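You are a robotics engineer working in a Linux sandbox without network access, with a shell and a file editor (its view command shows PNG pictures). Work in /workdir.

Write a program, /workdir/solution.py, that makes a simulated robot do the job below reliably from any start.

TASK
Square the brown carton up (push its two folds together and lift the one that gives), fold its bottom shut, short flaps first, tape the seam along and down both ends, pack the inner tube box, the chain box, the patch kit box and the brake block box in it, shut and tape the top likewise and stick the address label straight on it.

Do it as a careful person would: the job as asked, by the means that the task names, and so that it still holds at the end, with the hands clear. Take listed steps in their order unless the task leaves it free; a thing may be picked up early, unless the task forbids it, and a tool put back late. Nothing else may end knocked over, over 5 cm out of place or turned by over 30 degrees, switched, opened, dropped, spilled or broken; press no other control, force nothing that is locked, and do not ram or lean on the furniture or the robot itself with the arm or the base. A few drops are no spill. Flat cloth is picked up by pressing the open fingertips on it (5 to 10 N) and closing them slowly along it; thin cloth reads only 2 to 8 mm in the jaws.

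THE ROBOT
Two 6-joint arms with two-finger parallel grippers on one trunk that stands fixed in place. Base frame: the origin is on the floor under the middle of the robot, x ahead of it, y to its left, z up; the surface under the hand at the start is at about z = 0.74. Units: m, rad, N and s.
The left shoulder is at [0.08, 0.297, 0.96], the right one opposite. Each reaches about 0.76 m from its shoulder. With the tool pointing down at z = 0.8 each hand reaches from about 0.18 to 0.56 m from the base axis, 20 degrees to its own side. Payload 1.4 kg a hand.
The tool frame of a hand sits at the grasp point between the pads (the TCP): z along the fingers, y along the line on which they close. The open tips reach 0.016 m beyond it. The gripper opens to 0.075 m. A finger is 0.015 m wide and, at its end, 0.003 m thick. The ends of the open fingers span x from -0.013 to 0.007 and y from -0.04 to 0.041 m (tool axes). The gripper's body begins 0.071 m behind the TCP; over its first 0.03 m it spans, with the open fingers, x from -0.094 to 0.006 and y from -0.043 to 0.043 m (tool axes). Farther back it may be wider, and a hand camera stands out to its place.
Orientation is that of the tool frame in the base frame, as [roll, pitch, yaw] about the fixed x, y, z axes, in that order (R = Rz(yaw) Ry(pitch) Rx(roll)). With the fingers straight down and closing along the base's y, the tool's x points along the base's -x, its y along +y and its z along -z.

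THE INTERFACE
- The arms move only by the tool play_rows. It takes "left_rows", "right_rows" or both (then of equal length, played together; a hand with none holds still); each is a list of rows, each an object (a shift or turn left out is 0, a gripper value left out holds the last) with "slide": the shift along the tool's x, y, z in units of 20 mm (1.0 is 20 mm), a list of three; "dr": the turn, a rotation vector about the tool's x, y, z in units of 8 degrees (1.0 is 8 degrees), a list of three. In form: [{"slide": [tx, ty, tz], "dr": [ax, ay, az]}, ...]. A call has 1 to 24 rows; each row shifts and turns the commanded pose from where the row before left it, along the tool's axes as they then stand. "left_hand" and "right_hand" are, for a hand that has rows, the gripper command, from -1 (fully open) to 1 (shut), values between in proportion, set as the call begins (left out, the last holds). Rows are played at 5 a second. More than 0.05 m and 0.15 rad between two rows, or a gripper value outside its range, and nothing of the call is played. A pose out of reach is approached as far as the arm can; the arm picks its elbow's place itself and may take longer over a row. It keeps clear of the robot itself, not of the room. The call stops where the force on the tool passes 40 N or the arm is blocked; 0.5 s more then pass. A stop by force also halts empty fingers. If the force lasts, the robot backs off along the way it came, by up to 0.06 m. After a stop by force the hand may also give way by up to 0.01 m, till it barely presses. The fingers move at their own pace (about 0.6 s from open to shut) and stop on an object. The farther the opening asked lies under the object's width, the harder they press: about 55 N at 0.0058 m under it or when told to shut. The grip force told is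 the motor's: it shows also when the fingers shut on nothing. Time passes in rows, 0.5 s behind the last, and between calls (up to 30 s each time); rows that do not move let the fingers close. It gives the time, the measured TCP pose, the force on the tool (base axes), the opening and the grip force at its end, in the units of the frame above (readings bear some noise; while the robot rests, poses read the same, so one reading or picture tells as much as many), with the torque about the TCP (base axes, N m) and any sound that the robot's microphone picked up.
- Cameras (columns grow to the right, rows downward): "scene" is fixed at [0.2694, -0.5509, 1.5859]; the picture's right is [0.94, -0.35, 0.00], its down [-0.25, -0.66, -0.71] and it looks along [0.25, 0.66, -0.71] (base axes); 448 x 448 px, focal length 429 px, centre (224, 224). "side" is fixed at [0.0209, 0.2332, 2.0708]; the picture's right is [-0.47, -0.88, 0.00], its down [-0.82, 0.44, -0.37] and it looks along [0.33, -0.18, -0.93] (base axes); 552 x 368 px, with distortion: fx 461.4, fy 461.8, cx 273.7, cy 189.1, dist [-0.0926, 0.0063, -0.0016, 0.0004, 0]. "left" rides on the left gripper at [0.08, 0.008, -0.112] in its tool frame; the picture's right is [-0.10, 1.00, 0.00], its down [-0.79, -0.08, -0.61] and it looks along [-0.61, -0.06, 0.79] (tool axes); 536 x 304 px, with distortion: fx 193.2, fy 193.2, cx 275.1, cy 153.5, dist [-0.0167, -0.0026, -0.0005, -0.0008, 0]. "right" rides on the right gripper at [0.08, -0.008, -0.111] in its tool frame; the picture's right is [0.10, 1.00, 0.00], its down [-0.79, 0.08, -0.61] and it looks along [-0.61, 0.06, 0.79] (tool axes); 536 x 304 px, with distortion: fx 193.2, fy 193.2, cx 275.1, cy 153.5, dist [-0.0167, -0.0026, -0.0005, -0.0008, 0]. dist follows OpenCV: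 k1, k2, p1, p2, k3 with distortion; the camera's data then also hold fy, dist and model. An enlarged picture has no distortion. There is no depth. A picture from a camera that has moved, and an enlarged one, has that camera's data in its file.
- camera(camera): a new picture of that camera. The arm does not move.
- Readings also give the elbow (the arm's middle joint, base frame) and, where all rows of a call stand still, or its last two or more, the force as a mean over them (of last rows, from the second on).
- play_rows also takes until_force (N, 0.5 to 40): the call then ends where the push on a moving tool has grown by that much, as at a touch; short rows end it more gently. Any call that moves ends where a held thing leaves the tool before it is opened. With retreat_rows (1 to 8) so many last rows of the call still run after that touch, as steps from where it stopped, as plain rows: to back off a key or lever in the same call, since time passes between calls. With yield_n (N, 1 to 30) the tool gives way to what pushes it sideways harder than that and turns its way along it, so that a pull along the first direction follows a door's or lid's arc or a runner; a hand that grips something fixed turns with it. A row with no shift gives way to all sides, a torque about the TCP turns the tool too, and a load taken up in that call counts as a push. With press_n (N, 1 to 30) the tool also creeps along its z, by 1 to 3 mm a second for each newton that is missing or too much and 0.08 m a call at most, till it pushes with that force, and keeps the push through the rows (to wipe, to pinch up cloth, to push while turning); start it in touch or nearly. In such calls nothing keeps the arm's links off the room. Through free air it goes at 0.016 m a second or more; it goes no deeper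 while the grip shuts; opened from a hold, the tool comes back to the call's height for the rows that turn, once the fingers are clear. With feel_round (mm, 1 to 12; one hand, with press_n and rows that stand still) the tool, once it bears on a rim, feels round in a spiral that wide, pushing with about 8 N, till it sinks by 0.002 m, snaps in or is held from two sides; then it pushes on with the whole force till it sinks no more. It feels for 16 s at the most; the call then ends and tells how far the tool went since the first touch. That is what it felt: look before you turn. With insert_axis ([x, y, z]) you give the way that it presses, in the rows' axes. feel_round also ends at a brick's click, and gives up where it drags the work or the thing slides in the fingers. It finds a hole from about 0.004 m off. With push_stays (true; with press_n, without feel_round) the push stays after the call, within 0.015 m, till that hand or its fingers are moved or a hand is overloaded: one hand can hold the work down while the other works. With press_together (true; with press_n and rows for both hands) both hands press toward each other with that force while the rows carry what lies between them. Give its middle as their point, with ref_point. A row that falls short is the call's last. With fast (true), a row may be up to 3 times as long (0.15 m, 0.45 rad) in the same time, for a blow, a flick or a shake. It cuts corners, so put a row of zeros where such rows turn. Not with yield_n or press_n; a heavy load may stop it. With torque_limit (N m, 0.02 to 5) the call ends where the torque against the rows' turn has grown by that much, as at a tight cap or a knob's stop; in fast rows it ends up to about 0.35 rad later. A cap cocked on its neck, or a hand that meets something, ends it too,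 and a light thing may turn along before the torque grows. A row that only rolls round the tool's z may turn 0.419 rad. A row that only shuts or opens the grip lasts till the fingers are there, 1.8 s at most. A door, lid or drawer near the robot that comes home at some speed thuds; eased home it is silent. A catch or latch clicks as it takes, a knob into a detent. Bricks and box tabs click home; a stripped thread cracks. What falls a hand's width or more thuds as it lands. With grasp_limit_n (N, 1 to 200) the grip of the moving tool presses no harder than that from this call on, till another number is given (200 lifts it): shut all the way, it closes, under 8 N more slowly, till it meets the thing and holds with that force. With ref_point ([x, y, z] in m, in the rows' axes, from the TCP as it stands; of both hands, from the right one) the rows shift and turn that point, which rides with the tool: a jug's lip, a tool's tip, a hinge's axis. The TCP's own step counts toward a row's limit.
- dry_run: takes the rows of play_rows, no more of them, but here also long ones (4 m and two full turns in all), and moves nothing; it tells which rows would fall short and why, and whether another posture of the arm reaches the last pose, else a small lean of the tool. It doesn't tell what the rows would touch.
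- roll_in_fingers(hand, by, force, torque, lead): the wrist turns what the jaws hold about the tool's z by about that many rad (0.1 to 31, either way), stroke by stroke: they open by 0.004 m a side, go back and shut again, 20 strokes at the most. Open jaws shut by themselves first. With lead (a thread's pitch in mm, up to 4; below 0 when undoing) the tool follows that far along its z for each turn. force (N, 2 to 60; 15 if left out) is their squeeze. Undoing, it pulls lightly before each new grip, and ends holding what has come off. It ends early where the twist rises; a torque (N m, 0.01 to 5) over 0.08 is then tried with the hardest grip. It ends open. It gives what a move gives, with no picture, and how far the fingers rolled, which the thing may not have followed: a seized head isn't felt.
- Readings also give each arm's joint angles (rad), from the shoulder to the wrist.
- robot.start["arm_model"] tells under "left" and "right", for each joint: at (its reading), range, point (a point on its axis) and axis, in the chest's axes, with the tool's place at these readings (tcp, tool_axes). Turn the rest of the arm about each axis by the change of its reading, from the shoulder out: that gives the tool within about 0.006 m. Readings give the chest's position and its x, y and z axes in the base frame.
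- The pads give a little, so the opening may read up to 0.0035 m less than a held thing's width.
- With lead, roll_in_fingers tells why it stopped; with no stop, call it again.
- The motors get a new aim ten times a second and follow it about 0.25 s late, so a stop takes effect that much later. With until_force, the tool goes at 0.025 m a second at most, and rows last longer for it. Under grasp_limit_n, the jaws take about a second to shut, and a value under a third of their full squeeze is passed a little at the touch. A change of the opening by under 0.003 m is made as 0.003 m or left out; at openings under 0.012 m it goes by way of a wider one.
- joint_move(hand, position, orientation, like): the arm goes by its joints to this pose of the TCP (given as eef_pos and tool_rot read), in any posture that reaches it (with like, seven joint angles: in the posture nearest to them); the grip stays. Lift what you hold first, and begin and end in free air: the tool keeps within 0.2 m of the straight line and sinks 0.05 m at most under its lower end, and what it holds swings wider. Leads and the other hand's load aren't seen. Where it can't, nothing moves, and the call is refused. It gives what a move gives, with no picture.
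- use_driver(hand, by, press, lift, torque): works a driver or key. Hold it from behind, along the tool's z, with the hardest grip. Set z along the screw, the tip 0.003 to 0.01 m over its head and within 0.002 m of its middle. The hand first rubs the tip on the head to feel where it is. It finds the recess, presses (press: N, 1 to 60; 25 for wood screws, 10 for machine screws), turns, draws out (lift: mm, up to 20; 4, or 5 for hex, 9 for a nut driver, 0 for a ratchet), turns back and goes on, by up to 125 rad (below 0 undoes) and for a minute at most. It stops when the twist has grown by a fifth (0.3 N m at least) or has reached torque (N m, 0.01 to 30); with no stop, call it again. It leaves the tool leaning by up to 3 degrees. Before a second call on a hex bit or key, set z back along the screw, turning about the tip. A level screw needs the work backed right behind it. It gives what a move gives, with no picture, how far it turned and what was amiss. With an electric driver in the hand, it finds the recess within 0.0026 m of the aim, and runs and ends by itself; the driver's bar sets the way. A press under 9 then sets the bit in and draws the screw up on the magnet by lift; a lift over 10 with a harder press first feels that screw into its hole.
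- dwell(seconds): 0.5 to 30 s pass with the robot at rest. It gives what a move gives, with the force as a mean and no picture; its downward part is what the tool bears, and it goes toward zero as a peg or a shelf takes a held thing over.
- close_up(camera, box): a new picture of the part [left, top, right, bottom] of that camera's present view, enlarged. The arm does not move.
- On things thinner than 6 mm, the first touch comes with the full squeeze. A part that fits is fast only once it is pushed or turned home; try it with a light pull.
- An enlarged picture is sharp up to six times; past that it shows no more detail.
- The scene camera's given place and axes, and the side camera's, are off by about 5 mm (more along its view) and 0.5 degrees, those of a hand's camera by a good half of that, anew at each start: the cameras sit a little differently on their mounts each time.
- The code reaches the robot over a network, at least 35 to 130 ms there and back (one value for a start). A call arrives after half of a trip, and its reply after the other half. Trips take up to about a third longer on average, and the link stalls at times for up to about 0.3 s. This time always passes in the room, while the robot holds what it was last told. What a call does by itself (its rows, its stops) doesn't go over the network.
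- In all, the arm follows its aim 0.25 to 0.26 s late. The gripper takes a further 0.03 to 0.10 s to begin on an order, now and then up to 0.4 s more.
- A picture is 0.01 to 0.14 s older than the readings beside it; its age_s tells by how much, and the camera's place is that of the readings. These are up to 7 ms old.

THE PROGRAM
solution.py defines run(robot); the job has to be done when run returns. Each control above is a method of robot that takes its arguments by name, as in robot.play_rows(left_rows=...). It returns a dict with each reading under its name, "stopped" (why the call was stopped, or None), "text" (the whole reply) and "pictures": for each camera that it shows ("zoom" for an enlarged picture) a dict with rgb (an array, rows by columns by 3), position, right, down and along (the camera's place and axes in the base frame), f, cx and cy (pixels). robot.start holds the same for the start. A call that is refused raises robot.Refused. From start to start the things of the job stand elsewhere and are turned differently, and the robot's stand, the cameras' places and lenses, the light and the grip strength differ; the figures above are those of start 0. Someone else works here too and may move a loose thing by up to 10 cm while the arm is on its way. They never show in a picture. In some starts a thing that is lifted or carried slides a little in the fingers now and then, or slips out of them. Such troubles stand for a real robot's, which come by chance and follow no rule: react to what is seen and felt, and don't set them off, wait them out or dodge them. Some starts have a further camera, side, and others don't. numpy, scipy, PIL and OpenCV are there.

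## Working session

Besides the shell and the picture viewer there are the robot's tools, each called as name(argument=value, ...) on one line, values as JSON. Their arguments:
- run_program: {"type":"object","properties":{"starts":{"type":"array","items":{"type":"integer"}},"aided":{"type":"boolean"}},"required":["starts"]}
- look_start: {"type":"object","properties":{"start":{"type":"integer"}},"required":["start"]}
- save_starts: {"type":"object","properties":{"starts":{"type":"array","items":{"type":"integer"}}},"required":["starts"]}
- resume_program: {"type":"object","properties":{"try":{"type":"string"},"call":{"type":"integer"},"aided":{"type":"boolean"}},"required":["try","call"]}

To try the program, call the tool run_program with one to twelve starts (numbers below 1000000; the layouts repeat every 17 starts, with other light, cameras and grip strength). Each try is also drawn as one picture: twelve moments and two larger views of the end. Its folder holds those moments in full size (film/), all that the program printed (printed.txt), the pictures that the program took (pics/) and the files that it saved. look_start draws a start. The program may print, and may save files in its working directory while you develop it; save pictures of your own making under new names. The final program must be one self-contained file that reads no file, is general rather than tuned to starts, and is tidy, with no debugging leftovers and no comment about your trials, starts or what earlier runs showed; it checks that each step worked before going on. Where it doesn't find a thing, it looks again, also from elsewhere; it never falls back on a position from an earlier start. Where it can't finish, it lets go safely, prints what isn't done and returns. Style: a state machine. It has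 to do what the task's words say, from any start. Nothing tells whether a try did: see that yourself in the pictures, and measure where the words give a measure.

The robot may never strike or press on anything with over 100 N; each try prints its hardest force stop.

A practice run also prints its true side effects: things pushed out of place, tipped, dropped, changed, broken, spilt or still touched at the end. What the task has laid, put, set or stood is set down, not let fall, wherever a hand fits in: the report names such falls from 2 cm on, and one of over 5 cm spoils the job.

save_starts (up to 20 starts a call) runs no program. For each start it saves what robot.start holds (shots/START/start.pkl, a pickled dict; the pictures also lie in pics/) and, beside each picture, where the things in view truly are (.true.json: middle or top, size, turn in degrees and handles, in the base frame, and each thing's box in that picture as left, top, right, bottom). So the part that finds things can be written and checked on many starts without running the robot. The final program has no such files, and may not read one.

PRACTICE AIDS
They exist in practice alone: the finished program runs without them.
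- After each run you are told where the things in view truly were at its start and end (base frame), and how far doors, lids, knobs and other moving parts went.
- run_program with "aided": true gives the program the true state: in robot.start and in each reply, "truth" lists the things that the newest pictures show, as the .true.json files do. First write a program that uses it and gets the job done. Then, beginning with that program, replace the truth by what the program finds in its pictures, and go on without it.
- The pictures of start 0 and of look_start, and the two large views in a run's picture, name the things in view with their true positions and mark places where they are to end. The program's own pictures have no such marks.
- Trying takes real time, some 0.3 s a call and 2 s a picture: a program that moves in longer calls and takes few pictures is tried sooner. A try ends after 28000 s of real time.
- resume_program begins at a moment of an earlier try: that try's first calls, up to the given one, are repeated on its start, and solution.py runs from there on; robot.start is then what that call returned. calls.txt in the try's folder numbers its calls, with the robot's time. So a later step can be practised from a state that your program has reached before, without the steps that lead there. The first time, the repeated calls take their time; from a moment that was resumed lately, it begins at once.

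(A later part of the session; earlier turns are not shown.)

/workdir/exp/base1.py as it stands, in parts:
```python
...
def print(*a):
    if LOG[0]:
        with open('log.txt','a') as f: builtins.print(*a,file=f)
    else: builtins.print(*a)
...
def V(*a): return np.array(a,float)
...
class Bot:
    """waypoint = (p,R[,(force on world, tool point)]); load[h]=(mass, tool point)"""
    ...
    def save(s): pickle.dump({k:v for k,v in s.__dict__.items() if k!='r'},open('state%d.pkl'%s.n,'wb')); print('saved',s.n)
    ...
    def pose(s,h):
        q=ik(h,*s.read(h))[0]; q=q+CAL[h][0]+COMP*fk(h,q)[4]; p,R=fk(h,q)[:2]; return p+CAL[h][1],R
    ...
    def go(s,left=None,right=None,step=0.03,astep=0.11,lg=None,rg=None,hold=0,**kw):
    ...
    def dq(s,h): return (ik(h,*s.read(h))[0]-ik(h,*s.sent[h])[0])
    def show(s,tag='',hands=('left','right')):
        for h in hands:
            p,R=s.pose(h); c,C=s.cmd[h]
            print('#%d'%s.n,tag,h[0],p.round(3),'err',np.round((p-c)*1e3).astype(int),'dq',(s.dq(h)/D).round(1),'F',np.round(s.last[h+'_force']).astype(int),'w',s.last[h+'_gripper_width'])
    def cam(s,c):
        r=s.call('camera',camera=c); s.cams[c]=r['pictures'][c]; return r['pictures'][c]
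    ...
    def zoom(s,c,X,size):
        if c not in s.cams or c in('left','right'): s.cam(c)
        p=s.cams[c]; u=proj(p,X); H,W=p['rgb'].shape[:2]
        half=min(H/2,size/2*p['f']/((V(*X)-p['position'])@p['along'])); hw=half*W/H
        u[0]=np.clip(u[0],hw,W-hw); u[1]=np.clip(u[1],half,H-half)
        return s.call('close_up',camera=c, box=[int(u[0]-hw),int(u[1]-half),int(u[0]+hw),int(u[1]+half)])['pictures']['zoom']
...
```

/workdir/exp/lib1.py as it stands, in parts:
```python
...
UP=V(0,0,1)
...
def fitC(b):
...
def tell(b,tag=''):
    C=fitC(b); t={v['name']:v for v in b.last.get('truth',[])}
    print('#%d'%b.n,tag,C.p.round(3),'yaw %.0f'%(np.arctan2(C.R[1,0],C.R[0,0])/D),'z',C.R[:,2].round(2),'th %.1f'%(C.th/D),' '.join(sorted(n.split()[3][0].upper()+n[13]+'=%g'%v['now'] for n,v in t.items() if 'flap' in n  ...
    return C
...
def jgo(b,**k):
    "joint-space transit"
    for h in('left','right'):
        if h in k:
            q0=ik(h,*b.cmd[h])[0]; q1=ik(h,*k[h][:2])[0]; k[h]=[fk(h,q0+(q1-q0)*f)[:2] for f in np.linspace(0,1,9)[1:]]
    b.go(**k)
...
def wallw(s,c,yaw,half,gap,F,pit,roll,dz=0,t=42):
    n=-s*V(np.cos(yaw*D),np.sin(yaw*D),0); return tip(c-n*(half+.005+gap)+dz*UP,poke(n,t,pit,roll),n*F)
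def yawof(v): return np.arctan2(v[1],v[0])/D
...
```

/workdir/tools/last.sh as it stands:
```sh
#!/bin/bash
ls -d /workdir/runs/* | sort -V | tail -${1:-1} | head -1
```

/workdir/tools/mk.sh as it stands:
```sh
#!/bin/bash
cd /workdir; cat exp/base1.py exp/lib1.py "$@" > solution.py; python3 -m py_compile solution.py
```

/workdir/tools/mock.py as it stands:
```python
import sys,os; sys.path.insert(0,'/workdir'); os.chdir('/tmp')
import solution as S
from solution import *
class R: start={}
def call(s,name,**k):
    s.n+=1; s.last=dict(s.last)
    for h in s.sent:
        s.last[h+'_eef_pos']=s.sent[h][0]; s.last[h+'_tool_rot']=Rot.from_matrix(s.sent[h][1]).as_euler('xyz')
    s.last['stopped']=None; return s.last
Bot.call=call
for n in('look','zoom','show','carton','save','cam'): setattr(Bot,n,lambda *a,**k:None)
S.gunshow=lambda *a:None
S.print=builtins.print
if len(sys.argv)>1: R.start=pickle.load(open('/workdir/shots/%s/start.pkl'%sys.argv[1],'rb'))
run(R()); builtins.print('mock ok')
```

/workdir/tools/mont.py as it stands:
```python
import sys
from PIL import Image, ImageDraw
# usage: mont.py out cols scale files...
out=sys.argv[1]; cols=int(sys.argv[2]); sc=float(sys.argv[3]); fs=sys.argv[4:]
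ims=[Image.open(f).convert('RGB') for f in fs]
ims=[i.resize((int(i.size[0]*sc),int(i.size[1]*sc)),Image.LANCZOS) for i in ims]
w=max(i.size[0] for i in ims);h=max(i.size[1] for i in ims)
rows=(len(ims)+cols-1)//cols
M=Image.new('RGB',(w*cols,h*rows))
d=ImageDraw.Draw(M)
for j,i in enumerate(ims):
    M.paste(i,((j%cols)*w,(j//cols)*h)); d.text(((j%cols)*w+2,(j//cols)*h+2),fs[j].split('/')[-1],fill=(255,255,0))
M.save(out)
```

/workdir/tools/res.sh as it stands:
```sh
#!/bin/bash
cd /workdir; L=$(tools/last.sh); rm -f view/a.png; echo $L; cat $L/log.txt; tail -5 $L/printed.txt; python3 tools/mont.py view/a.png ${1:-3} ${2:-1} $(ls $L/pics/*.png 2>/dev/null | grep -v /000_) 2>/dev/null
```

```bash
cd /workdir && ls runs/033_start14/film | head -30; tail -16 runs/033_start14/calls.txt | cut -c1-100; for r in 019 020 021 022 023; do echo == $r; tail -22 runs/${r}_start14/solution.py | grep -n "def run" ; head -c 1500 runs/${r}_start14/log.txt | cut -c1-130 | head -12; done
```

```text
00_145s.png
01_145s.png
02_153s.png
03_153s.png
04_153s.png
05_153s.png
06_162s.png
07_162s.png
08_162s.png
09_162s.png
10_166s.png
11_166s.png
75 144.8 s play_rows
76 145.8 s play_rows
77 148.1 s play_rows
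78 149.3 s play_rows
79 150.7 s play_rows
80 152.0 s play_rows
81 153.4 s play_rows
82 154.8 s play_rows
83 156.3 s play_rows
84 157.7 s play_rows
85 158.8 s play_rows
86 160.1 s play_rows
87 161.7 s play_rows
88 163.3 s play_rows
89 164.5 s play_rows
90 166.2 s play_rows
== 019
9:def run(robot):
#79  C [0.41, -0.115, 0.742] -92.0 0 Wb=94 Wl=86 Wr=86
#79  l [0.398 0.011 0.835] err [ 2 -1  4] dq [ 0.3  0.1  0.  -1.1 -0.7  1. ] F [-2  2  3] w 0.07
#79  r [ 0.384 -0.252  0.831] err [-3  2  0] dq [-0.1 -0.8 -0.1  2.3  0.7 -1. ] F [ 0 -2  3] w 0.07
#80  C [0.414, -0.117, 0.742] -90.0 0 Wb=92 Wl=88 Wr=88
#80  l [0.396 0.007 0.836] err [ 0 -5  5] dq [0.5 0.2 0.3 1.8 3.8 0.9] F [-2  9  2] w 0.07
#80  r [ 0.383 -0.248  0.833] err [-4  6  2] dq [-0.2 -0.5  0.1 -0.3 -4.1 -0. ] F [ 0 -7  1] w 0.07
saved 82
#83 0.03 C [0.417, -0.12, 0.742] -90.0 0 Br=0.7 Wb=91.5 Wl=88.5 Wr=88.5
#84 0.09 C [0.419, -0.119, 0.742] -91.0 0 Br=0.7 Wb=91.9 Wl=88.1 Wr=88.1
#84  l [0.395 0.004 0.928] err [-1 -8  7] dq [0.2 0.5 0.4 0.4 3.5 0.9] F [ 1  6 -4] w 0.07
#84  r [ 0.387 -0.251  0.923] err [0 2 2] dq [-0.7  0.1 -0.3 -0.8 -4.1 -1.4] F [ 1 -4 -4] w 0.07
#85 25 C [0.4, -0.095, 0.742] -97.0 0 Br=0.7 Wb=93.7 Wl=86.3 Wr=86.3
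== 020
11:def run(robot):
#83 7 C [0.414, -0.117, 0.742] -90.0 0 Wb=92 Wl=88 Wr=88
#84 7 C [0.416, -0.119, 0.742] -90.0 0 Wb=91.7 Wl=88.4 Wr=88.4
#84  l [0.397 0.005 0.858] err [ 1 -7  7] dq [0.5 0.6 0.1 0.9 3.8 0.9] F [ 2  4 -4] w 0.07
#84  r [ 0.386 -0.249  0.852] err [-1  4  1] dq [-0.3  0.2 -0.1 -1.4 -4.3 -0.1] F [ 1 -4 -5] w 0.07
#85  C [0.416, -0.119, 0.742] -90.0 0 Wb=91.6 Wl=88.4 Wr=88.4
#86 7 C [0.414, -0.119, 0.742] -91.0 0 Wb=91.3 Wl=88.7 Wr=88.7
#87 10 C [0.415, -0.119, 0.742] -91.0 0 Wb=91.4 Wl=88.7 Wr=88.6
#88 10 C [0.417, -0.12, 0.742] -90.0 0 Wb=90.8 Wl=89.2 Wr=89.2
#88  l [0.397 0.005 0.859] err [ 1 -7  8] dq [0.7 0.7 0.4 1.6 5.9 0.7] F [ 3  7 -5] w 0.07
#88  r [ 0.385 -0.249  0.853] err [-2  5  2] dq [-0.5 -0.4 -0.4 -0.4 -6.4 -0.7] F [ 1 -6 -4] w 0.07
#89  C [0.416, -0.121, 0.742] -91.0 0 Wb=90.7 Wl=89.3 Wr=89.3
#90 10 C [0.414, -0.12, 0.742] -92.0 0 Wb=90.5 Wl=89.5 Wr=89.5
== 021
12:def run(robot):
#80 {'t': 35, 'roll': 0} C [0.413, -0.113, 0.752] -91.0 2 Wb=98.3 Wl=81.7 Wr=81.7
#80  l [ 0.408 -0.001  0.863] err [ 2 -6  1] dq [0.4 0.6 0.5 2.  3.  2.1] F [ 1  6 -5] w 0.0
#80  r [ 0.397 -0.244  0.863] err [-1  4  1] dq [-0.4  0.2 -0.1 -0.9 -4.2 -1.7] F [ 0 -6 -3] w 0.0
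#85 {'t': 50, 'roll': 0} C [0.414, -0.107, 0.748] -90.0 3 Wb=102.2 Wl=77.8 Wr=77.8
#85  l [0.413 0.002 0.865] err [ 2 -6  5] dq [0.4 0.3 0.2 0.4 1.6 1.5] F [ 0  6 -3] w 0.0
#85  r [ 0.399 -0.246  0.861] err [-3  5  2] dq [-0.2 -0.1  0.3 -1.4 -3.1 -1.3] F [ 0 -6 -4] w 0.0
#90 {'t': 65, 'roll': 0} C [0.415, -0.101, 0.749] -90.0 4 Wb=103.4 Wl=76.6 Wr=76.6
#90  l [0.417 0.009 0.86 ] err [-1 -5  3] dq [ 0.1  0.4  0.2 -0.7  0.4  0.7] F [ 1  3 -4] w 0.0
#90  r [ 0.406 -0.244  0.857] err [-2  6  1] dq [-0.1  0.1  0.5 -1.7 -1.8 -0.4] F [ 1 -4 -3] w 0.0
#95 {'t': 75, 'roll': 0} C [0.421, -0.095, 0.752] -89.0 1 Wb=101.6 Wl=78.4 Wr=78.4
#95  l [0.419 0.016 0.854] err [-1 -3  0] dq [ 0.1  0.4 -0.2  0.5  0.   0.9] F [ 1  1 -5] w 0.0
#95  r [ 0.411 -0.242  0.855] err [0 4 1] dq [-0.   0.   0.1 -1.3 -1.4 -0.4] F [ 3 -5 -4] w 0.0
== 022
11:def run(robot):
#79  C [0.41, -0.115, 0.742] -92.0 0 Wb=94.2 Wl=85.8 Wr=85.8
#79  l [0.376 0.005 0.835] err [1 0 2] dq [ 0.2 -0.2 -0.1 -0.2 -0.6  0.8] F [-3  3  2] w 0.0
#79  r [ 0.363 -0.246  0.832] err [-3  1  0] dq [-0.1 -0.1 -0.4  1.9  0.8 -1. ] F [ 3 -2 -4] w 0.0
#80  C [0.412, -0.116, 0.742] -92.0 0 Wb=93.6 Wl=86.4 Wr=86.4
#80  l [0.376 0.003 0.834] err [1 1 1] dq [0.8 0.1 0.7 3.1 3.5 2.3] F [-4 14  5] w 0.0
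#80  r [ 0.365 -0.242  0.833] err [-2  1  0] dq [-0.5 -0.2 -0.  -0.7 -4.7 -2.1] F [  2 -12  -2] w 0.0
#81 0.03 C [0.398, -0.12, 0.766] -92.0 10 Wb=92.6 Wl=87.4 Wr=87.4
#82 0.06 C [0.397, -0.121, 0.796] -92.0 10 Wb=92.2 Wl=87.8 Wr=87.8
#83 0.12 C [0.396, -0.122, 0.855] -91.0 11 Wb=92.3 Wl=87.7 Wr=87.7
#83  l [0.376 0.002 0.951] err [ 1  0 -2] dq [0.5 0.4 0.7 2.6 4.2 2.3] F [ 0  9 -5] w 0.0
#83  r [ 0.369 -0.243  0.952] err [ 2 -1  0] dq [-0.4  0.2 -0.  -2.  -5.2 -1.9] F [  0 -10  -4] w 0.0
#84 25 C [0.34, -0.079, 0.868] -94.0 51 Wb=89.3 Wl=90.7 Wr=90.7
== 023
#79  C [0.41, -0.115, 0.742] -92.0 0 Wb=94.2 Wl=85.8 Wr=85.8
#79  l [0.375 0.006 0.833] err [0 0 1] dq [ 0.2 -0.   0.1 -0.3 -0.6  1. ] F [-3  3  3] w 0.0
#79  r [ 0.363 -0.245  0.832] err [-4  1 -1] dq [-0.1  0.  -0.1  1.4  0.9 -1. ] F [ 3 -2 -4] w 0.0
#80  C [0.413, -0.118, 0.742] -92.0 0 Wb=92.5 Wl=87.5 Wr=87.5
#80  l [0.378 0.002 0.835] err [3 1 2] dq [0.8 0.  0.5 3.1 4.  2.5] F [-4 14  2] w 0.0
#80  r [ 0.366 -0.242  0.832] err [-1  1  0] dq [-0.4 -0.2 -0.3 -0.4 -4.9 -2. ] F [  2 -12  -2] w 0.0
#81 0.03 C [0.41, -0.12, 0.769] -91.0 2 Wb=92.2 Wl=87.8 Wr=87.8
#82 0.06 C [0.395, -0.122, 0.795] -92.0 12 Wb=92.4 Wl=87.6 Wr=87.6
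#83 0.12 C [0.394, -0.121, 0.854] -91.0 13 Wb=93 Wl=87 Wr=87
#83  l [0.377 0.002 0.95 ] err [ 2  0 -3] dq [0.4 0.4 0.7 2.8 4.8 2.2] F [ 0  9 -5] w 0.0
#83  r [ 0.369 -0.244  0.952] err [ 2 -1  0] dq [-0.5  0.1 -0.  -1.9 -5.1 -1.7] F [ 1 -7 -4] w 0.0
#84 25 C [0.301, -0.057, 0.88] -93.0 73 Wb=90.4 Wl=89.6 Wr=89.6
```

```bash
cd /workdir && cat > exp/e10.py <<'E'
def run(robot):
    b=Bot(robot,'/workdir/runs/016_start14/state76.pkl'); C=tell(b); F=7
    c=C.p+.01*UP-.01*C.R[:,2]; yaw=yawof(C.R[:,0]); c1=V(.39,-.05,.895)
    path=[(c,yaw,0),(c+.03*UP,yaw,0)]+[(V(.4,-.05,.92),yaw,a) for a in(15,45,75,90)]+[(c1,yaw,90)]
    def both(i,gap,F,dz=0): x=path[i]; return dict(left=wallw(1,x[0],x[1],.1135,gap,F,60-x[2],90,dz,60),right=wallw(-1,x[0],x[1],.1135,gap,F,-30+x[2]/3,20,dz,38))
    jgo(b,**both(0,.03,0,dz=.07),lg=.06,rg=0); b.go(**both(0,.02,0)); b.go(**both(0,-.004,0),step=.008); b.show(); b.go(**both(0,-.002,F),step=.008); tell(b); b.show()
    for i in range(1,len(path)): b.go(**both(i,-.002,F),step=.015); tell(b)
    b.show()
    for z in(-.012,-.022): b.go(**both(-1,-.002,F,z),step=.005); tell(b)
    b.go(**both(-1,0,0,z),step=.005); b.go(**both(-1,.025,0,z),step=.005); tell(b); b.save()
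E
tools/mk.sh exp/e10.py && python3 tools/mock.py | grep -v '^#'
```

```text
mock ok
```

resume_program(try="016_start14", call=76, aided=true)

```text
start 14: the program ran to its end; ended at 167 s after 14 calls; force stops 0; side effects: spares carton back is still touched; picture: runs/034_start14/film.png
truly, at the start (base frame, m): brown carton middle [0.4, -0.04, 0.742], turned -90.0 degrees; inner tube box middle [0.32, 0.155, 0.761], turned 2.0 degrees; brown carton inside top [0.355, -0.04, 0.823], turned -90.0 degrees; chain box middle [0.298, 0.248, 0.755], turned 59.0 degrees; patch kit box middle [0.45, 0.15, 0.752], turned -93.0 degrees; brake block box middle [0.423, 0.265, 0.755], turned -76.0 degrees; address label middle [0.575, 0.19, 0.815], turned -90.0 degrees; brown carton left bottom flap middle [0.313, -0.01, 0.748], turned to 0.0 degrees (shut 90.0, open 0.0); brown carton front bottom flap middle [0.309, -0.04, 0.742], turned to 0.0 degrees (shut 90.0, open 0.0); brown carton back bottom flap middle [0.309, -0.2, 0.751], turned to 0.0 degrees (shut 90.0, open 0.0); brown carton left wall middle [0.4, -0.01, 0.748], turned to 2.0 degrees (shut 90.0, open 0.0); brown carton right bottom flap middle [0.312, -0.23, 0.745], turned to -0.0 degrees (shut 90.0, open 0.0); brown carton back wall middle [0.4, -0.2, 0.751], turned to 178.0 degrees (shut 90.0, open 0.0); brown carton right wall middle [0.4, -0.23, 0.745], turned to 2.0 degrees (shut 90.0, open 0.0); brown carton left top flap middle [0.487, -0.01, 0.748], turned to 0.0 degrees (shut 90.0, open 0.0); brown carton front top flap middle [0.491, -0.04, 0.742], turned to 0.0 degrees (shut 90.0, open 0.0)
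truly, at the end (base frame, m): inner tube box middle [0.32, 0.155, 0.761], turned 2.0 degrees; brown carton inside top [0.352, -0.018, 0.823], turned -87.0 degrees; chain box middle [0.298, 0.248, 0.755], turned 59.0 degrees; patch kit box middle [0.45, 0.15, 0.752], turned -93.0 degrees; brake block box middle [0.423, 0.265, 0.755], turned -76.0 degrees; address label middle [0.575, 0.19, 0.815], turned -90.0 degrees; brown carton right wall middle [0.406, -0.175, 0.807], turned to 53.1 degrees (shut 90.0, open 0.0); brown carton back wall middle [0.402, -0.111, 0.874], turned to 126.9 degrees (shut 90.0, open 0.0); brown carton left wall middle [0.393, 0.048, 0.809], turned to 53.1 degrees (shut 90.0, open 0.0); brown carton right bottom flap middle [0.319, -0.18, 0.806], turned to 0.1 degrees (shut 90.0, open 0.0); brown carton back bottom flap middle [0.311, -0.117, 0.873], turned to 0.1 degrees (shut 90.0, open 0.0); brown carton left top flap middle [0.48, 0.053, 0.809], turned to 0.0 degrees (shut 90.0, open 0.0); brown carton left bottom flap middle [0.306, 0.043, 0.809], turned to -0.0 degrees (shut 90.0, open 0.0); brown carton right top flap middle [0.493, -0.17, 0.806], turned to -0.0 degrees (shut 90.0, open 0.0); brown carton back top flap middle [0.494, -0.106, 0.873], turned to 0.2 degrees (shut 90.0, open 0.0); brown carton front top flap middle [0.488, -0.01, 0.742], turned to 0.9 degrees (shut 90.0, open 0.0)
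truly, parts that move: brown carton left bottom flap turns from 90 (shut) to 0 (open) degrees: 0 at the start, 0 to 0 on the way, -0 at the end; brown carton front bottom flap turns from 90 (shut) to 0 (open) degrees: 0 at the start, 0 to 0.2 on the way, 0.2 at the end; brown carton back bottom flap turns from 90 (shut) to 0 (open) degrees: 0 at the start, 0 to 0.1 on the way, 0.1 at the end; brown carton left wall turns from 90 (shut) to 0 (open) degrees: 2 at the start, 2 to 89.1 on the way, 53.1 at the end; brown carton right bottom flap turns from 90 (shut) to 0 (open) degrees: -0 at the start, -0 to 0.1 on the way, 0.1 at the end; brown carton back wall turns from 90 (shut) to 0 (open) degrees: 178 at the start, 90.9 to 178 on the way, 126.9 at the end; brown carton right wall turns from 90 (shut) to 0 (open) degrees: 2 at the start, 2 to 89.1 on the way, 53.1 at the end; brown carton left top flap turns from 90 (shut) to 0 (open) degrees: 0 at the start, 0 to 0 on the way, 0 at the end
```

```bash
cd /workdir && tools/res.sh 2 .7
```

```text
/workdir/runs/034_start14
#76  [ 0.41  -0.122  0.823] yaw 88 z [ 1.   -0.03 -0.  ] th 85.8 
#79  l [0.397 0.008 0.838] err [0 1 0] dq [ 0.3 -0.4 -0.   0.7 -0.5  1.2] F [-2  5  5] w 0.0598
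#79  r [ 0.389 -0.248  0.842] err [-1 -2 -2] dq [-0.1  0.2 -0.2  0.5 -0.5 -1.2] F [ 4 -5 -2] w 0.0
#80  [ 0.413 -0.122  0.824] yaw 89 z [ 1.   -0.03 -0.  ] th 89.1 
#80  l [0.396 0.007 0.838] err [-1 -2  1] dq [ 0.4  0.1 -0.1  1.   1.3  0.6] F [-1  6  3] w 0.0598
#80  r [ 0.389 -0.246  0.844] err [-1  2  0] dq [-0.1 -0.1 -0.  -1.3 -5.1 -1.6] F [ 4 -7 -3] w 0.0
#81  [ 0.412 -0.123  0.852] yaw 89 z [ 1.   -0.02  0.01] th 88.5 
#82  [ 0.397 -0.044  0.862] yaw 94 z [1.   0.06 0.01] th 68.8 
#83  [ 0.398 -0.042  0.822] yaw 94 z [ 1.    0.06 -0.  ] th 77.9 
#84  [ 0.398 -0.042  0.822] yaw 94 z [ 1.    0.06 -0.  ] th 77.9 
#85  [ 0.398 -0.042  0.822] yaw 94 z [ 1.    0.06 -0.  ] th 77.9 
#86  [ 0.398 -0.044  0.821] yaw 94 z [ 1.    0.06 -0.  ] th 76.8 
#86  l [0.398 0.076 0.906] err [ 0 -5  4] dq [-0.1  0.1 -0.3  0.7  0.5 -0.1] F [1 1 2] w 0.0598
#86  r [ 0.382 -0.161  0.919] err [-3 15 12] dq [ 0.5 -0.4  0.2  0.7 -0.5  0.1] F [ 0 -1  2] w 0.0
#87  [ 0.398 -0.044  0.822] yaw 94 z [ 1.    0.06 -0.  ] th 76.3 
#88  [ 0.399 -0.054  0.818] yaw 94 z [ 1.    0.06 -0.  ] th 69.4 
#90  [ 0.4   -0.063  0.808] yaw 93 z [1.   0.06 0.  ] th 53.1 
saved 90
```

```bash
cd /workdir && ls runs/031_start14/film; tail -6 runs/031_start14/calls.txt; python3 tools/mont.py view/a.png 2 1 runs/031_start14/film/07* runs/031_start14/film/11*; cat runs/031_start14/printed.txt | tail
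```

```text
00_145s.png
01_145s.png
02_152s.png
03_152s.png
04_152s.png
05_152s.png
06_161s.png
07_161s.png
08_161s.png
09_161s.png
10_164s.png
11_164s.png
83 157.9 s play_rows
84 159.3 s play_rows
85 160.8 s play_rows
86 161.9 s play_rows
87 163.1 s play_rows
88 164.3 s play_rows
```

View /workdir/view/a.png

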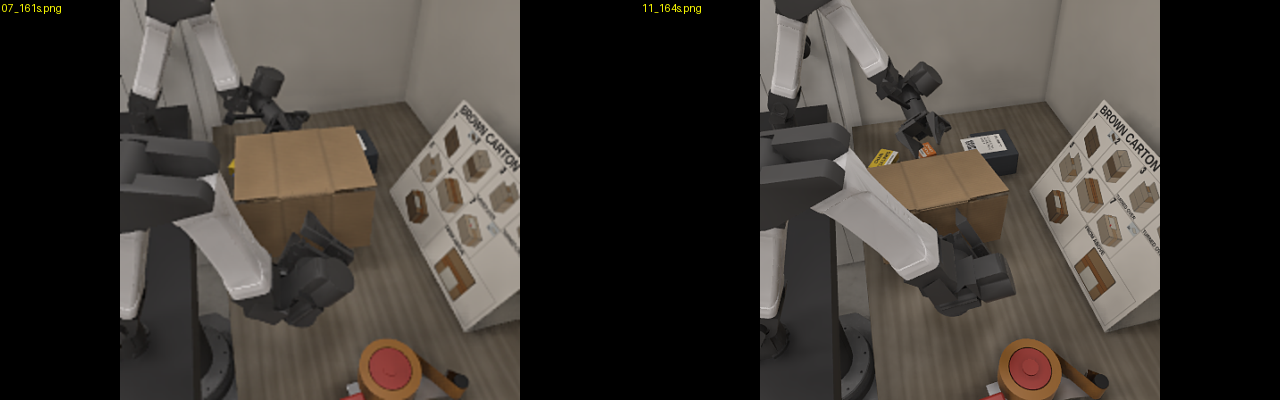

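```bash
cd /workdir && cat > exp/e10.py <<'E'
def run(robot):
    b=Bot(robot,'/workdir/runs/016_start14/state76.pkl'); C=tell(b); F=7
    c=C.p+.01*UP-.01*C.R[:,2]; yaw=yawof(C.R[:,0]); c1=V(.39,-.08,.895)
    path=[(c,yaw,0),(c+.03*UP,yaw,0),(c+.04*UP,yaw,8),(c+.05*UP,yaw,16),(c+.06*UP,yaw-4,24),(c+.07*UP,yaw-8,35)]+[(V(.4,y,.915),yaw-8,a) for y,a in((-.11,45),(-.1,60),(-.09,75),(-.08,90))]+[(c1,yaw-8,90)]
    def both(i,gap,F,dz=0): x=path[i]; return dict(left=wallw(1,x[0],x[1],.1135,gap,F,65-x[2],90,dz,60),right=wallw(-1,x[0],x[1],.1135,gap,F,-30+x[2]/3,20,dz,38))
    jgo(b,**both(0,.03,0,dz=.07),lg=.06,rg=0); b.go(**both(0,.02,0)); b.go(**both(0,-.004,0),step=.008); b.go(**both(0,-.002,F),step=.008); tell(b); b.show()
    for i in range(1,len(path)): b.go(**both(i,-.002,F),step=.015); tell(b); b.show(hands=('left',))
    for z in(-.012,-.022): b.go(**both(-1,-.002,F,z),step=.005); tell(b)
    b.go(**both(-1,0,0,z),step=.005); b.go(**both(-1,.025,0,z),step=.005); tell(b); b.save()
E
tools/mk.sh exp/e10.py && python3 tools/mock.py | grep -v '^#'
```

```text
mock ok
```

resume_program(try="016_start14", call=76, aided=true)

```text
start 14: the program ran to its end; ended at 171 s after 18 calls; force stops 0; side effects: spares carton back is still touched; picture: runs/035_start14/film.png
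truly, at the start (base frame, m): brown carton middle [0.4, -0.04, 0.742], turned -90.0 degrees; inner tube box middle [0.32, 0.155, 0.761], turned 2.0 degrees; brown carton inside top [0.355, -0.04, 0.823], turned -90.0 degrees; chain box middle [0.298, 0.248, 0.755], turned 59.0 degrees; patch kit box middle [0.45, 0.15, 0.752], turned -93.0 degrees; brake block box middle [0.423, 0.265, 0.755], turned -76.0 degrees; address label middle [0.575, 0.19, 0.815], turned -90.0 degrees; brown carton left bottom flap middle [0.313, -0.01, 0.748], turned to 0.0 degrees (shut 90.0, open 0.0); brown carton front bottom flap middle [0.309, -0.04, 0.742], turned to 0.0 degrees (shut 90.0, open 0.0); brown carton back bottom flap middle [0.309, -0.2, 0.751], turned to 0.0 degrees (shut 90.0, open 0.0); brown carton left wall middle [0.4, -0.01, 0.748], turned to 2.0 degrees (shut 90.0, open 0.0); brown carton right bottom flap middle [0.312, -0.23, 0.745], turned to -0.0 degrees (shut 90.0, open 0.0); brown carton back wall middle [0.4, -0.2, 0.751], turned to 178.0 degrees (shut 90.0, open 0.0); brown carton right wall middle [0.4, -0.23, 0.745], turned to 2.0 degrees (shut 90.0, open 0.0); brown carton left top flap middle [0.487, -0.01, 0.748], turned to 0.0 degrees (shut 90.0, open 0.0); brown carton front top flap middle [0.491, -0.04, 0.742], turned to 0.0 degrees (shut 90.0, open 0.0)
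truly, at the end (base frame, m): inner tube box middle [0.32, 0.155, 0.761], turned 2.0 degrees; chain box middle [0.298, 0.248, 0.755], turned 59.0 degrees; patch kit box middle [0.45, 0.15, 0.752], turned -93.0 degrees; brake block box middle [0.423, 0.265, 0.755], turned -76.0 degrees; address label middle [0.575, 0.19, 0.815], turned -90.0 degrees; brown carton back wall middle [0.389, -0.135, 0.895], turned to 111.3 degrees (shut 90.0, open 0.0); brown carton right wall middle [0.387, -0.218, 0.818], turned to 68.7 degrees (shut 90.0, open 0.0); brown carton left wall middle [0.393, 0.005, 0.819], turned to 68.7 degrees (shut 90.0, open 0.0); brown carton back bottom flap middle [0.298, -0.133, 0.895], turned to 0.1 degrees (shut 90.0, open 0.0); brown carton left top flap middle [0.48, 0.003, 0.819], turned to 0.0 degrees (shut 90.0, open 0.0); brown carton right bottom flap middle [0.3, -0.216, 0.817], turned to 0.1 degrees (shut 90.0, open 0.0); brown carton back top flap middle [0.481, -0.137, 0.895], turned to 0.1 degrees (shut 90.0, open 0.0); brown carton right top flap middle [0.475, -0.22, 0.817], turned to -0.0 degrees (shut 90.0, open 0.0); brown carton left bottom flap middle [0.305, 0.007, 0.819], turned to 0.0 degrees (shut 90.0, open 0.0); brown carton front top flap middle [0.482, -0.08, 0.742], turned to 1.0 degrees (shut 90.0, open 0.0); brown carton front bottom flap middle [0.299, -0.075, 0.742], turned to 0.9 degrees (shut 90.0, open 0.0)
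truly, parts that move: brown carton left bottom flap turns from 90 (shut) to 0 (open) degrees: 0 at the start, 0 to 0 on the way, 0 at the end; brown carton front bottom flap turns from 90 (shut) to 0 (open) degrees: 0 at the start, 0 to 0.9 on the way, 0.9 at the end; brown carton back bottom flap turns from 90 (shut) to 0 (open) degrees: 0 at the start, 0 to 0.1 on the way, 0.1 at the end; brown carton left wall turns from 90 (shut) to 0 (open) degrees: 2 at the start, 2 to 89 on the way, 68.7 at the end; brown carton right bottom flap turns from 90 (shut) to 0 (open) degrees: -0 at the start, -0 to 0.1 on the way, 0.1 at the end; brown carton back wall turns from 90 (shut) to 0 (open) degrees: 178 at the start, 91 to 178 on the way, 111.3 at the end; brown carton right wall turns from 90 (shut) to 0 (open) degrees: 2 at the start, 2 to 89 on the way, 68.7 at the end; brown carton left top flap turns from 90 (shut) to 0 (open) degrees: 0 at the start, 0 to 0 on the way, 0 at the end
```

```bash
cd /workdir && tools/res.sh 2 .7
```

```text
/workdir/runs/035_start14
#76  [ 0.41  -0.122  0.823] yaw 88 z [ 1.   -0.03 -0.  ] th 85.8 
#80  [ 0.413 -0.123  0.825] yaw 89 z [ 1.   -0.02 -0.  ] th 89.0 
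#80  l [0.396 0.007 0.839] err [-1 -2  2] dq [ 0.4  0.1 -0.1  0.3  1.5  0.4] F [-2  7  5] w 0.0598
#80  r [ 0.389 -0.246  0.845] err [-1  2  0] dq [-0.1 -0.2 -0.  -1.3 -5.2 -1.4] F [ 2 -6 -1] w 0.0
#81  [ 0.412 -0.122  0.852] yaw 89 z [ 1.   -0.02 -0.  ] th 88.3 
#81  l [0.395 0.007 0.866] err [-1 -2 -1] dq [ 0.4  0.8 -0.1 -0.4  1.4  0.4] F [ 3  6 -6] w 0.0598
#82  [ 0.412 -0.122  0.862] yaw 89 z [ 0.99 -0.02 -0.12] th 86.8 
#82  l [0.396 0.008 0.878] err [-1 -1  0] dq [ 0.4  0.6  0.2 -0.7  1.9  1.6] F [-2  6 -6] w 0.0598
#83  [ 0.4   -0.117  0.853] yaw 95 z [1.   0.09 0.01] th 71.7 
#83  l [0.395 0.005 0.893] err [-3 -4  4] dq [-0.   0.4  0.3 -1.7  1.4  1.3] F [-1  3 -3] w 0.0598
#84  [ 0.396 -0.112  0.859] yaw 93 z [ 1.    0.04 -0.  ] th 64.4 
#84  l [0.406 0.003 0.906] err [-2 -5  6] dq [-0.   0.4  0.1 -2.2  1.1 -0.1] F [-1  0 -5] w 0.0598
#85  [ 0.391 -0.11   0.862] yaw 91 z [ 1.    0.02 -0.  ] th 63.0 
#85  l [0.42  0.001 0.921] err [ 2 -6 10] dq [ 0.  -0.   0.  -3.4  1.1 -0.8] F [-4  2  2] w 0.0598
#86  [ 0.39  -0.098  0.86 ] yaw 90 z [ 1. -0. -0.] th 66.9 
#86  l [0.42  0.013 0.925] err [ 1 -6  3] dq [-0.   0.6  0.1 -2.8  1.  -0.5] F [ 1  0 -2] w 0.0598
#87  [ 0.39  -0.093  0.822] yaw 89 z [ 1.   -0.02 -0.  ] th 78.9 
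#87  l [0.421 0.022 0.928] err [-1 -6  5] dq [-0.1 -0.   0.2 -1.7  0.7 -0.6] F [-6  0  1] w 0.0598
#88  [ 0.39  -0.093  0.822] yaw 89 z [ 1.   -0.02 -0.  ] th 78.9 
#88  l [0.426 0.032 0.927] err [ 2 -6  4] dq [-0.  -0.1 -0.  -1.9  0.8 -0.7] F [-6  0  1] w 0.0598
#89  [ 0.39  -0.093  0.822] yaw 89 z [ 1.   -0.02 -0.  ] th 78.9 
#89  l [0.428 0.041 0.925] err [ 3 -6  3] dq [-0.1 -0.2  0.  -2.2  0.9 -0.9] F [-6 -1  1] w 0.0598
#90  [ 0.39  -0.093  0.822] yaw 89 z [ 1.   -0.02 -0.  ] th 78.9 
#90  l [0.415 0.043 0.908] err [-1 -4  6] dq [ 0.1  0.1 -0.8  1.5  0.8  0.3] F [0 0 2] w 0.0598
#91  [ 0.391 -0.09   0.823] yaw 89 z [ 1.   -0.02 -0.  ] th 81.3 
#92  [ 0.391 -0.088  0.823] yaw 89 z [ 1.   -0.02 -0.  ] th 82.7 
#94  [ 0.39  -0.106  0.818] yaw 89 z [ 1.   -0.02 -0.  ] th 68.7 
saved 94
```

```bash
cd /workdir && cat > exp/e12.py <<'E'
def run(robot):
    b=Bot(robot,'/workdir/runs/016_start14/state76.pkl'); C=tell(b); F=7
    c=C.p+.01*UP-.01*C.R[:,2]; yaw=yawof(C.R[:,0])
    path=[(c,yaw,0),(c+.03*UP,yaw,0)]+[(c+.06*UP,yaw,a) for a in range(0,22,2)]
    def both(i,gap,F,dz=0): x=path[i]; return dict(left=wallw(1,x[0],x[1],.1135,gap,F,65-x[2],90,dz,60),right=wallw(-1,x[0],x[1],.1135,gap,F,-30,20,dz,38))
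    jgo(b,**both(0,.03,0,dz=.07),lg=.06,rg=0); b.go(**both(0,.02,0)); b.go(**both(0,-.004,0),step=.008); b.go(**both(0,-.002,F),step=.008)
    for i in range(0,len(path)):
        b.go(**both(i,-.002,F),step=.015); C=fitC(b); o=[]
        for h,pts in(('left',([.007,.033,.016],[.007,-.033,.016])),('right',([0,0,.016],))):
            p,R=b.pose(h); o+=[np.round(C.R.T@(p+R@x-C.p)*1e3).astype(int) for x in pts]
        print(path[i][2],C.p.round(3),'x',C.R[:,0].round(2),'z',C.R[2,2].round(2),'th %.0f'%(C.th/D),*o,(b.dq('left')/D).round(1)[3:],(b.dq('right')/D).round(1)[3:])
        if i==5: b.cam('left'); b.zoom('side',c+V(0,.11,.06),.2)
E
tools/mk.sh exp/e12.py && python3 tools/mock.py | tail -1
```

```text
mock ok
```

resume_program(try="016_start14", call=76, aided=true)

```text
start 14: the program ran to its end; ended at 165 s after 19 calls; force stops 0; side effects: spares carton right is still touched; spares carton left is still touched; picture: runs/036_start14/film.png
truly, at the start (base frame, m): brown carton middle [0.4, -0.04, 0.742], turned -90.0 degrees; inner tube box middle [0.32, 0.155, 0.761], turned 2.0 degrees; brown carton inside top [0.355, -0.04, 0.823], turned -90.0 degrees; chain box middle [0.298, 0.248, 0.755], turned 59.0 degrees; patch kit box middle [0.45, 0.15, 0.752], turned -93.0 degrees; brake block box middle [0.423, 0.265, 0.755], turned -76.0 degrees; address label middle [0.575, 0.19, 0.815], turned -90.0 degrees; brown carton left bottom flap middle [0.313, -0.01, 0.748], turned to 0.0 degrees (shut 90.0, open 0.0); brown carton front bottom flap middle [0.309, -0.04, 0.742], turned to 0.0 degrees (shut 90.0, open 0.0); brown carton back bottom flap middle [0.309, -0.2, 0.751], turned to 0.0 degrees (shut 90.0, open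 0.0); brown carton left wall middle [0.4, -0.01, 0.748], turned to 2.0 degrees (shut 90.0, open 0.0); brown carton right bottom flap middle [0.312, -0.23, 0.745], turned to -0.0 degrees (shut 90.0, open 0.0); brown carton back wall middle [0.4, -0.2, 0.751], turned to 178.0 degrees (shut 90.0, open 0.0); brown carton right wall middle [0.4, -0.23, 0.745], turned to 2.0 degrees (shut 90.0, open 0.0); brown carton left top flap middle [0.487, -0.01, 0.748], turned to 0.0 degrees (shut 90.0, open 0.0); brown carton front top flap middle [0.491, -0.04, 0.742], turned to 0.0 degrees (shut 90.0, open 0.0)
truly, at the end (base frame, m): inner tube box middle [0.32, 0.155, 0.761], turned 2.0 degrees; chain box middle [0.298, 0.248, 0.755], turned 59.0 degrees; patch kit box middle [0.45, 0.15, 0.752], turned -93.0 degrees; brake block box middle [0.423, 0.265, 0.755], turned -76.0 degrees; address label middle [0.575, 0.19, 0.815], turned -90.0 degrees; brown carton right wall middle [0.406, -0.218, 0.889], turned to 64.7 degrees (shut 90.0, open 0.0); brown carton right bottom flap middle [0.319, -0.223, 0.888], turned to 0.1 degrees (shut 90.0, open 0.0); brown carton left wall middle [0.396, -0.005, 0.823], turned to 64.8 degrees (shut 90.0, open 0.0); brown carton right top flap middle [0.493, -0.214, 0.888], turned to -0.0 degrees (shut 90.0, open 0.0); brown carton left bottom flap middle [0.308, -0.009, 0.823], turned to 0.0 degrees (shut 90.0, open 0.0); brown carton back wall middle [0.401, -0.122, 0.937], turned to 115.3 degrees (shut 90.0, open 0.0); brown carton left top flap middle [0.483, -0.001, 0.823], turned to 0.0 degrees (shut 90.0, open 0.0); brown carton back bottom flap middle [0.31, -0.126, 0.937], turned to 0.0 degrees (shut 90.0, open 0.0); brown carton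 back top flap middle [0.493, -0.117, 0.937], turned to 0.0 degrees (shut 90.0, open 0.0); brown carton front bottom flap middle [0.309, -0.106, 0.775], turned to 0.2 degrees (shut 90.0, open 0.0); brown carton front top flap middle [0.492, -0.097, 0.776], turned to 1.3 degrees (shut 90.0, open 0.0)
truly, parts that move: brown carton left bottom flap turns from 90 (shut) to 0 (open) degrees: 0 at the start, 0 to 0 on the way, 0 at the end; brown carton front bottom flap turns from 90 (shut) to 0 (open) degrees: 0 at the start, 0 to 0.2 on the way, 0.2 at the end; brown carton back bottom flap turns from 90 (shut) to 0 (open) degrees: 0 at the start, 0 to 0 on the way, 0 at the end; brown carton left wall turns from 90 (shut) to 0 (open) degrees: 2 at the start, 2 to 88.8 on the way, 64.8 at the end; brown carton right bottom flap turns from 90 (shut) to 0 (open) degrees: -0 at the start, -0 to 0.1 on the way, 0.1 at the end; brown carton back wall turns from 90 (shut) to 0 (open) degrees: 178 at the start, 91.2 to 178 on the way, 115.3 at the end; brown carton right wall turns from 90 (shut) to 0 (open) degrees: 2 at the start, 2 to 88.8 on the way, 64.7 at the end; brown carton left top flap turns from 90 (shut) to 0 (open) degrees: 0 at the start, 0 to 0 on the way, 0 at the end
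```

```bash
cd /workdir && tools/res.sh 2 1
```

```text
/workdir/runs/036_start14
#76  [ 0.41  -0.122  0.823] yaw 88 z [ 1.   -0.03 -0.  ] th 85.8 
0 [ 0.414 -0.122  0.824] x [ 0.02  1.   -0.01] z -0.0 th 89 [112 -16 -33] [111  45  -6] [-114    9  -16] [0.5 1.3 0.5] [-1.5 -5.1 -1.4]
0 [ 0.413 -0.122  0.852] x [ 0.01  1.   -0.02] z -0.0 th 88 [112 -15 -32] [110  46  -5] [-114    8  -16] [-0.2  1.3  0.5] [-1.8 -4.9 -1.5]
0 [ 0.413 -0.122  0.882] x [ 0.    1.   -0.02] z 0.0 th 88 [112 -14 -32] [110  46  -5] [-114    8  -16] [-0.4  1.3  0.4] [-2.2 -4.9 -1.5]
2 [ 0.412 -0.121  0.881] x [ 0.01  1.   -0.03] z -0.03 th 87 [113 -14 -32] [110  46  -5] [-114    8  -15] [-0.1  1.6  1.1] [-1.6 -4.9 -1.4]
4 [ 0.412 -0.122  0.879] x [ 0.01  1.   -0.04] z -0.07 th 87 [113 -13 -32] [109  47  -5] [-114    9  -16] [0.2 2.  1.3] [-1.5 -4.9 -1.6]
6 [ 0.412 -0.122  0.879] x [ 0.02  1.   -0.03] z -0.1 th 87 [112 -14 -32] [109  47  -5] [-114    8  -16] [0.6 2.2 1.4] [-1.5 -4.9 -1.6]
8 [ 0.412 -0.122  0.878] x [ 0.02  1.   -0.03] z -0.14 th 87 [113 -13 -32] [110  47  -5] [-114    9  -15] [0.6 2.5 1.2] [-1.5 -4.9 -1.5]
10 [ 0.411 -0.122  0.877] x [ 0.02  1.   -0.03] z -0.17 th 87 [113 -13 -32] [110  47  -5] [-114    9  -15] [0.  2.3 1.1] [-1.5 -4.9 -1.5]
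12 [ 0.407 -0.121  0.864] x [-0.01  0.99 -0.15] z -0.22 th 80 [109  16 -32] [99 76 -6] [-116    9  -15] [0.6 2.2 1.3] [-1.4 -4.7 -1.2]
14 [ 0.402 -0.113  0.859] x [-0.04  0.96 -0.27] z -0.07 th 65 [ 95  40 -26] [77 92 10] [-119    7  -15] [-0.3  0.9  1.4] [-0.9 -2.5 -0.6]
16 [ 0.401 -0.112  0.856] x [-0.05  0.95 -0.3 ] z -0.0 th 65 [ 90  50 -22] [71 98 19] [-120    8  -16] [-0.9  0.8  1. ] [-0.6 -1.9 -0.5]
18 [ 0.401 -0.112  0.856] x [-0.05  0.95 -0.3 ] z -0.0 th 65 [ 90  51 -23] [71 97 19] [-120    8  -15] [-1.1  0.5  0.9] [-0.7 -1.8 -0.6]
20 [ 0.401 -0.112  0.856] x [-0.05  0.95 -0.3 ] z -0.0 th 65 [ 89  51 -24] [70 96 21] [-120    8  -16] [-1.1  0.5  0.7] [-0.6 -1.8 -0.6]
```

View /workdir/view/a.png

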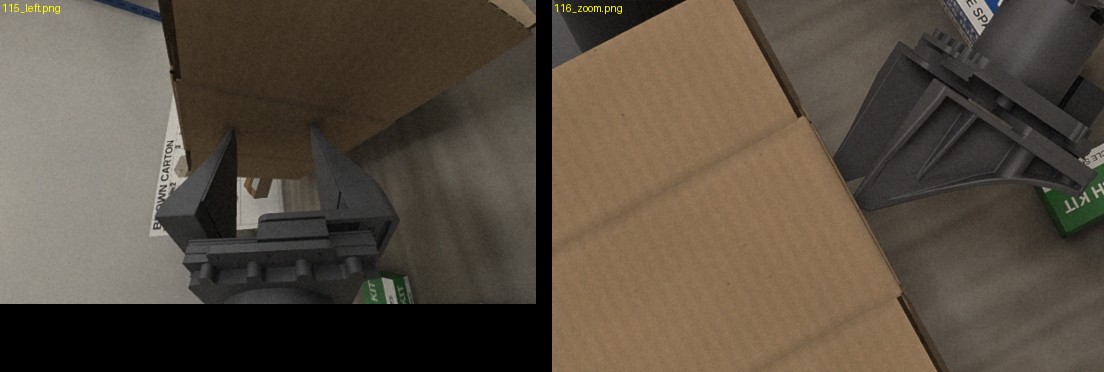

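```bash
cd /workdir && cat > exp/e10.py <<'E'
def run(robot):
  b=Bot(robot,'/workdir/runs/016_start14/state76.pkl'); F=7
  for attempt in range(3):
    C=tell(b,'attempt')
    c=C.p+.01*UP-.01*C.R[:,2]; yaw=yawof(C.R[:,0]); c1=V(.39,-.08,.895)
    path=[(c,yaw,0),(c+.03*UP,yaw,0),(c+.05*UP,yaw,16),(c+.07*UP,80,35)]+[(V(.4,y,.915),80,a) for y,a in((-.1,60),(-.08,90))]+[(c1,80,90)]
    def both(i,gap,F,dz=0): x=path[i]; return dict(left=wallw(1,x[0],x[1],.1135,gap,F,65-x[2],90,dz,60),right=wallw(-1,x[0],x[1],.1135,gap,F,-30+x[2]/3,20,dz,38))
    if not attempt: jgo(b,**both(0,.03,0,dz=.07),lg=.06,rg=0)
    b.go(**both(0,.025,0)); b.go(**both(0,-.004,0),step=.008); b.go(**both(0,-.002,F),step=.008); tell(b)
    for i in range(1,len(path)):
        b.go(**both(i,-.002,F),step=.015); C=tell(b)
        if C.th<78*D: break
    else: break
    b.go(**both(0,0,F),step=.01); b.go(**both(0,.03,0))
  else: return
  for z in(-.012,-.022): b.go(**both(-1,-.002,F,z),step=.005); tell(b)
  b.go(**both(-1,0,0,z),step=.005); b.go(**both(-1,.025,0,z),step=.005); tell(b); b.save()
E
tools/mk.sh exp/e10.py && python3 tools/mock.py | grep -v '^#'
```

```text
mock ok
```

resume_program(try="016_start14", call=76, aided=true)

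```text
start 14: the program ran to its end; ended at 159 s after 8 calls; force stops 0; side effects: none; picture: runs/037_start14/film.png
truly, at the start (base frame, m): brown carton middle [0.4, -0.04, 0.742], turned -90.0 degrees; inner tube box middle [0.32, 0.155, 0.761], turned 2.0 degrees; brown carton inside top [0.355, -0.04, 0.823], turned -90.0 degrees; chain box middle [0.298, 0.248, 0.755], turned 59.0 degrees; patch kit box middle [0.45, 0.15, 0.752], turned -93.0 degrees; brake block box middle [0.423, 0.265, 0.755], turned -76.0 degrees; address label middle [0.575, 0.19, 0.815], turned -90.0 degrees; brown carton left bottom flap middle [0.313, -0.01, 0.748], turned to 0.0 degrees (shut 90.0, open 0.0); brown carton front bottom flap middle [0.309, -0.04, 0.742], turned to 0.0 degrees (shut 90.0, open 0.0); brown carton back bottom flap middle [0.309, -0.2, 0.751], turned to 0.0 degrees (shut 90.0, open 0.0); brown carton left wall middle [0.4, -0.01, 0.748], turned to 2.0 degrees (shut 90.0, open 0.0); brown carton right bottom flap middle [0.312, -0.23, 0.745], turned to -0.0 degrees (shut 90.0, open 0.0); brown carton back wall middle [0.4, -0.2, 0.751], turned to 178.0 degrees (shut 90.0, open 0.0); brown carton right wall middle [0.4, -0.23, 0.745], turned to 2.0 degrees (shut 90.0, open 0.0); brown carton left top flap middle [0.487, -0.01, 0.748], turned to 0.0 degrees (shut 90.0, open 0.0); brown carton front top flap middle [0.491, -0.04, 0.742], turned to 0.0 degrees (shut 90.0, open 0.0)
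truly, at the end (base frame, m): inner tube box middle [0.32, 0.155, 0.761], turned 2.0 degrees; chain box middle [0.298, 0.248, 0.755], turned 59.0 degrees; patch kit box middle [0.45, 0.15, 0.752], turned -93.0 degrees; brake block box middle [0.423, 0.265, 0.755], turned -76.0 degrees; address label middle [0.575, 0.19, 0.815], turned -90.0 degrees; brown carton left wall middle [0.393, -0.006, 0.819], turned to 69.4 degrees (shut 90.0, open 0.0); brown carton right wall middle [0.406, -0.229, 0.818], turned to 69.4 degrees (shut 90.0, open 0.0); brown carton right bottom flap middle [0.319, -0.234, 0.818], turned to 0.1 degrees (shut 90.0, open 0.0); brown carton left top flap middle [0.48, -0.001, 0.819], turned to 0.0 degrees (shut 90.0, open 0.0); brown carton left bottom flap middle [0.305, -0.011, 0.819], turned to 0.0 degrees (shut 90.0, open 0.0); brown carton right top flap middle [0.493, -0.224, 0.818], turned to -0.0 degrees (shut 90.0, open 0.0); brown carton back wall middle [0.401, -0.146, 0.895], turned to 110.6 degrees (shut 90.0, open 0.0); brown carton back bottom flap middle [0.31, -0.151, 0.895], turned to 0.1 degrees (shut 90.0, open 0.0); brown carton back top flap middle [0.492, -0.14, 0.895], turned to 0.1 degrees (shut 90.0, open 0.0); brown carton front top flap middle [0.489, -0.084, 0.743], turned to 1.1 degrees (shut 90.0, open 0.0); red tape gun middle [0.448, -0.433, 0.769], turned 5.0 degrees
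truly, parts that move: brown carton left bottom flap turns from 90 (shut) to 0 (open) degrees: 0 at the start, 0 to 0 on the way, 0 at the end; brown carton front bottom flap turns from 90 (shut) to 0 (open) degrees: 0 at the start, 0 to 1 on the way, 1 at the end; brown carton back bottom flap turns from 90 (shut) to 0 (open) degrees: 0 at the start, 0 to 0.1 on the way, 0.1 at the end; brown carton left wall turns from 90 (shut) to 0 (open) degrees: 2 at the start, 2 to 89.1 on the way, 69.4 at the end; brown carton right bottom flap turns from 90 (shut) to 0 (open) degrees: -0 at the start, -0 to 0.1 on the way, 0.1 at the end; brown carton back wall turns from 90 (shut) to 0 (open) degrees: 178 at the start, 90.9 to 178 on the way, 110.6 at the end; brown carton right wall turns from 90 (shut) to 0 (open) degrees: 2 at the start, 2 to 89.1 on the way, 69.4 at the end; brown carton left top flap turns from 90 (shut) to 0 (open) degrees: 0 at the start, 0 to 0 on the way, 0 at the end
```

```bash
cd /workdir && tools/res.sh 2 .7
```

```text
/workdir/runs/037_start14
#76 attempt [ 0.41  -0.122  0.823] yaw 88 z [ 1.   -0.03 -0.  ] th 85.8 
#80  [ 0.413 -0.122  0.825] yaw 89 z [ 1.   -0.02 -0.  ] th 89.1 
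#81  [ 0.412 -0.122  0.852] yaw 89 z [ 1.   -0.02 -0.  ] th 88.2 
#82  [ 0.399 -0.116  0.854] yaw 95 z [0.99 0.1  0.04] th 72.1 
#84 attempt [ 0.399 -0.118  0.818] yaw 93 z [1.   0.06 0.  ] th 69.4 
LIMIT left [0.3727 0.0383 0.8319] [-0.4023  0.9138  2.5965 -1.7391 -0.5983 -1.7751]
```

```bash
cd /workdir && sed -i 's/yaw=yawof(C.R\[:,0\]);/yaw=min(88,yawof(C.R[:,0]));/' exp/e10.py && tools/mk.sh exp/e10.py
```

```text
(no output)
```

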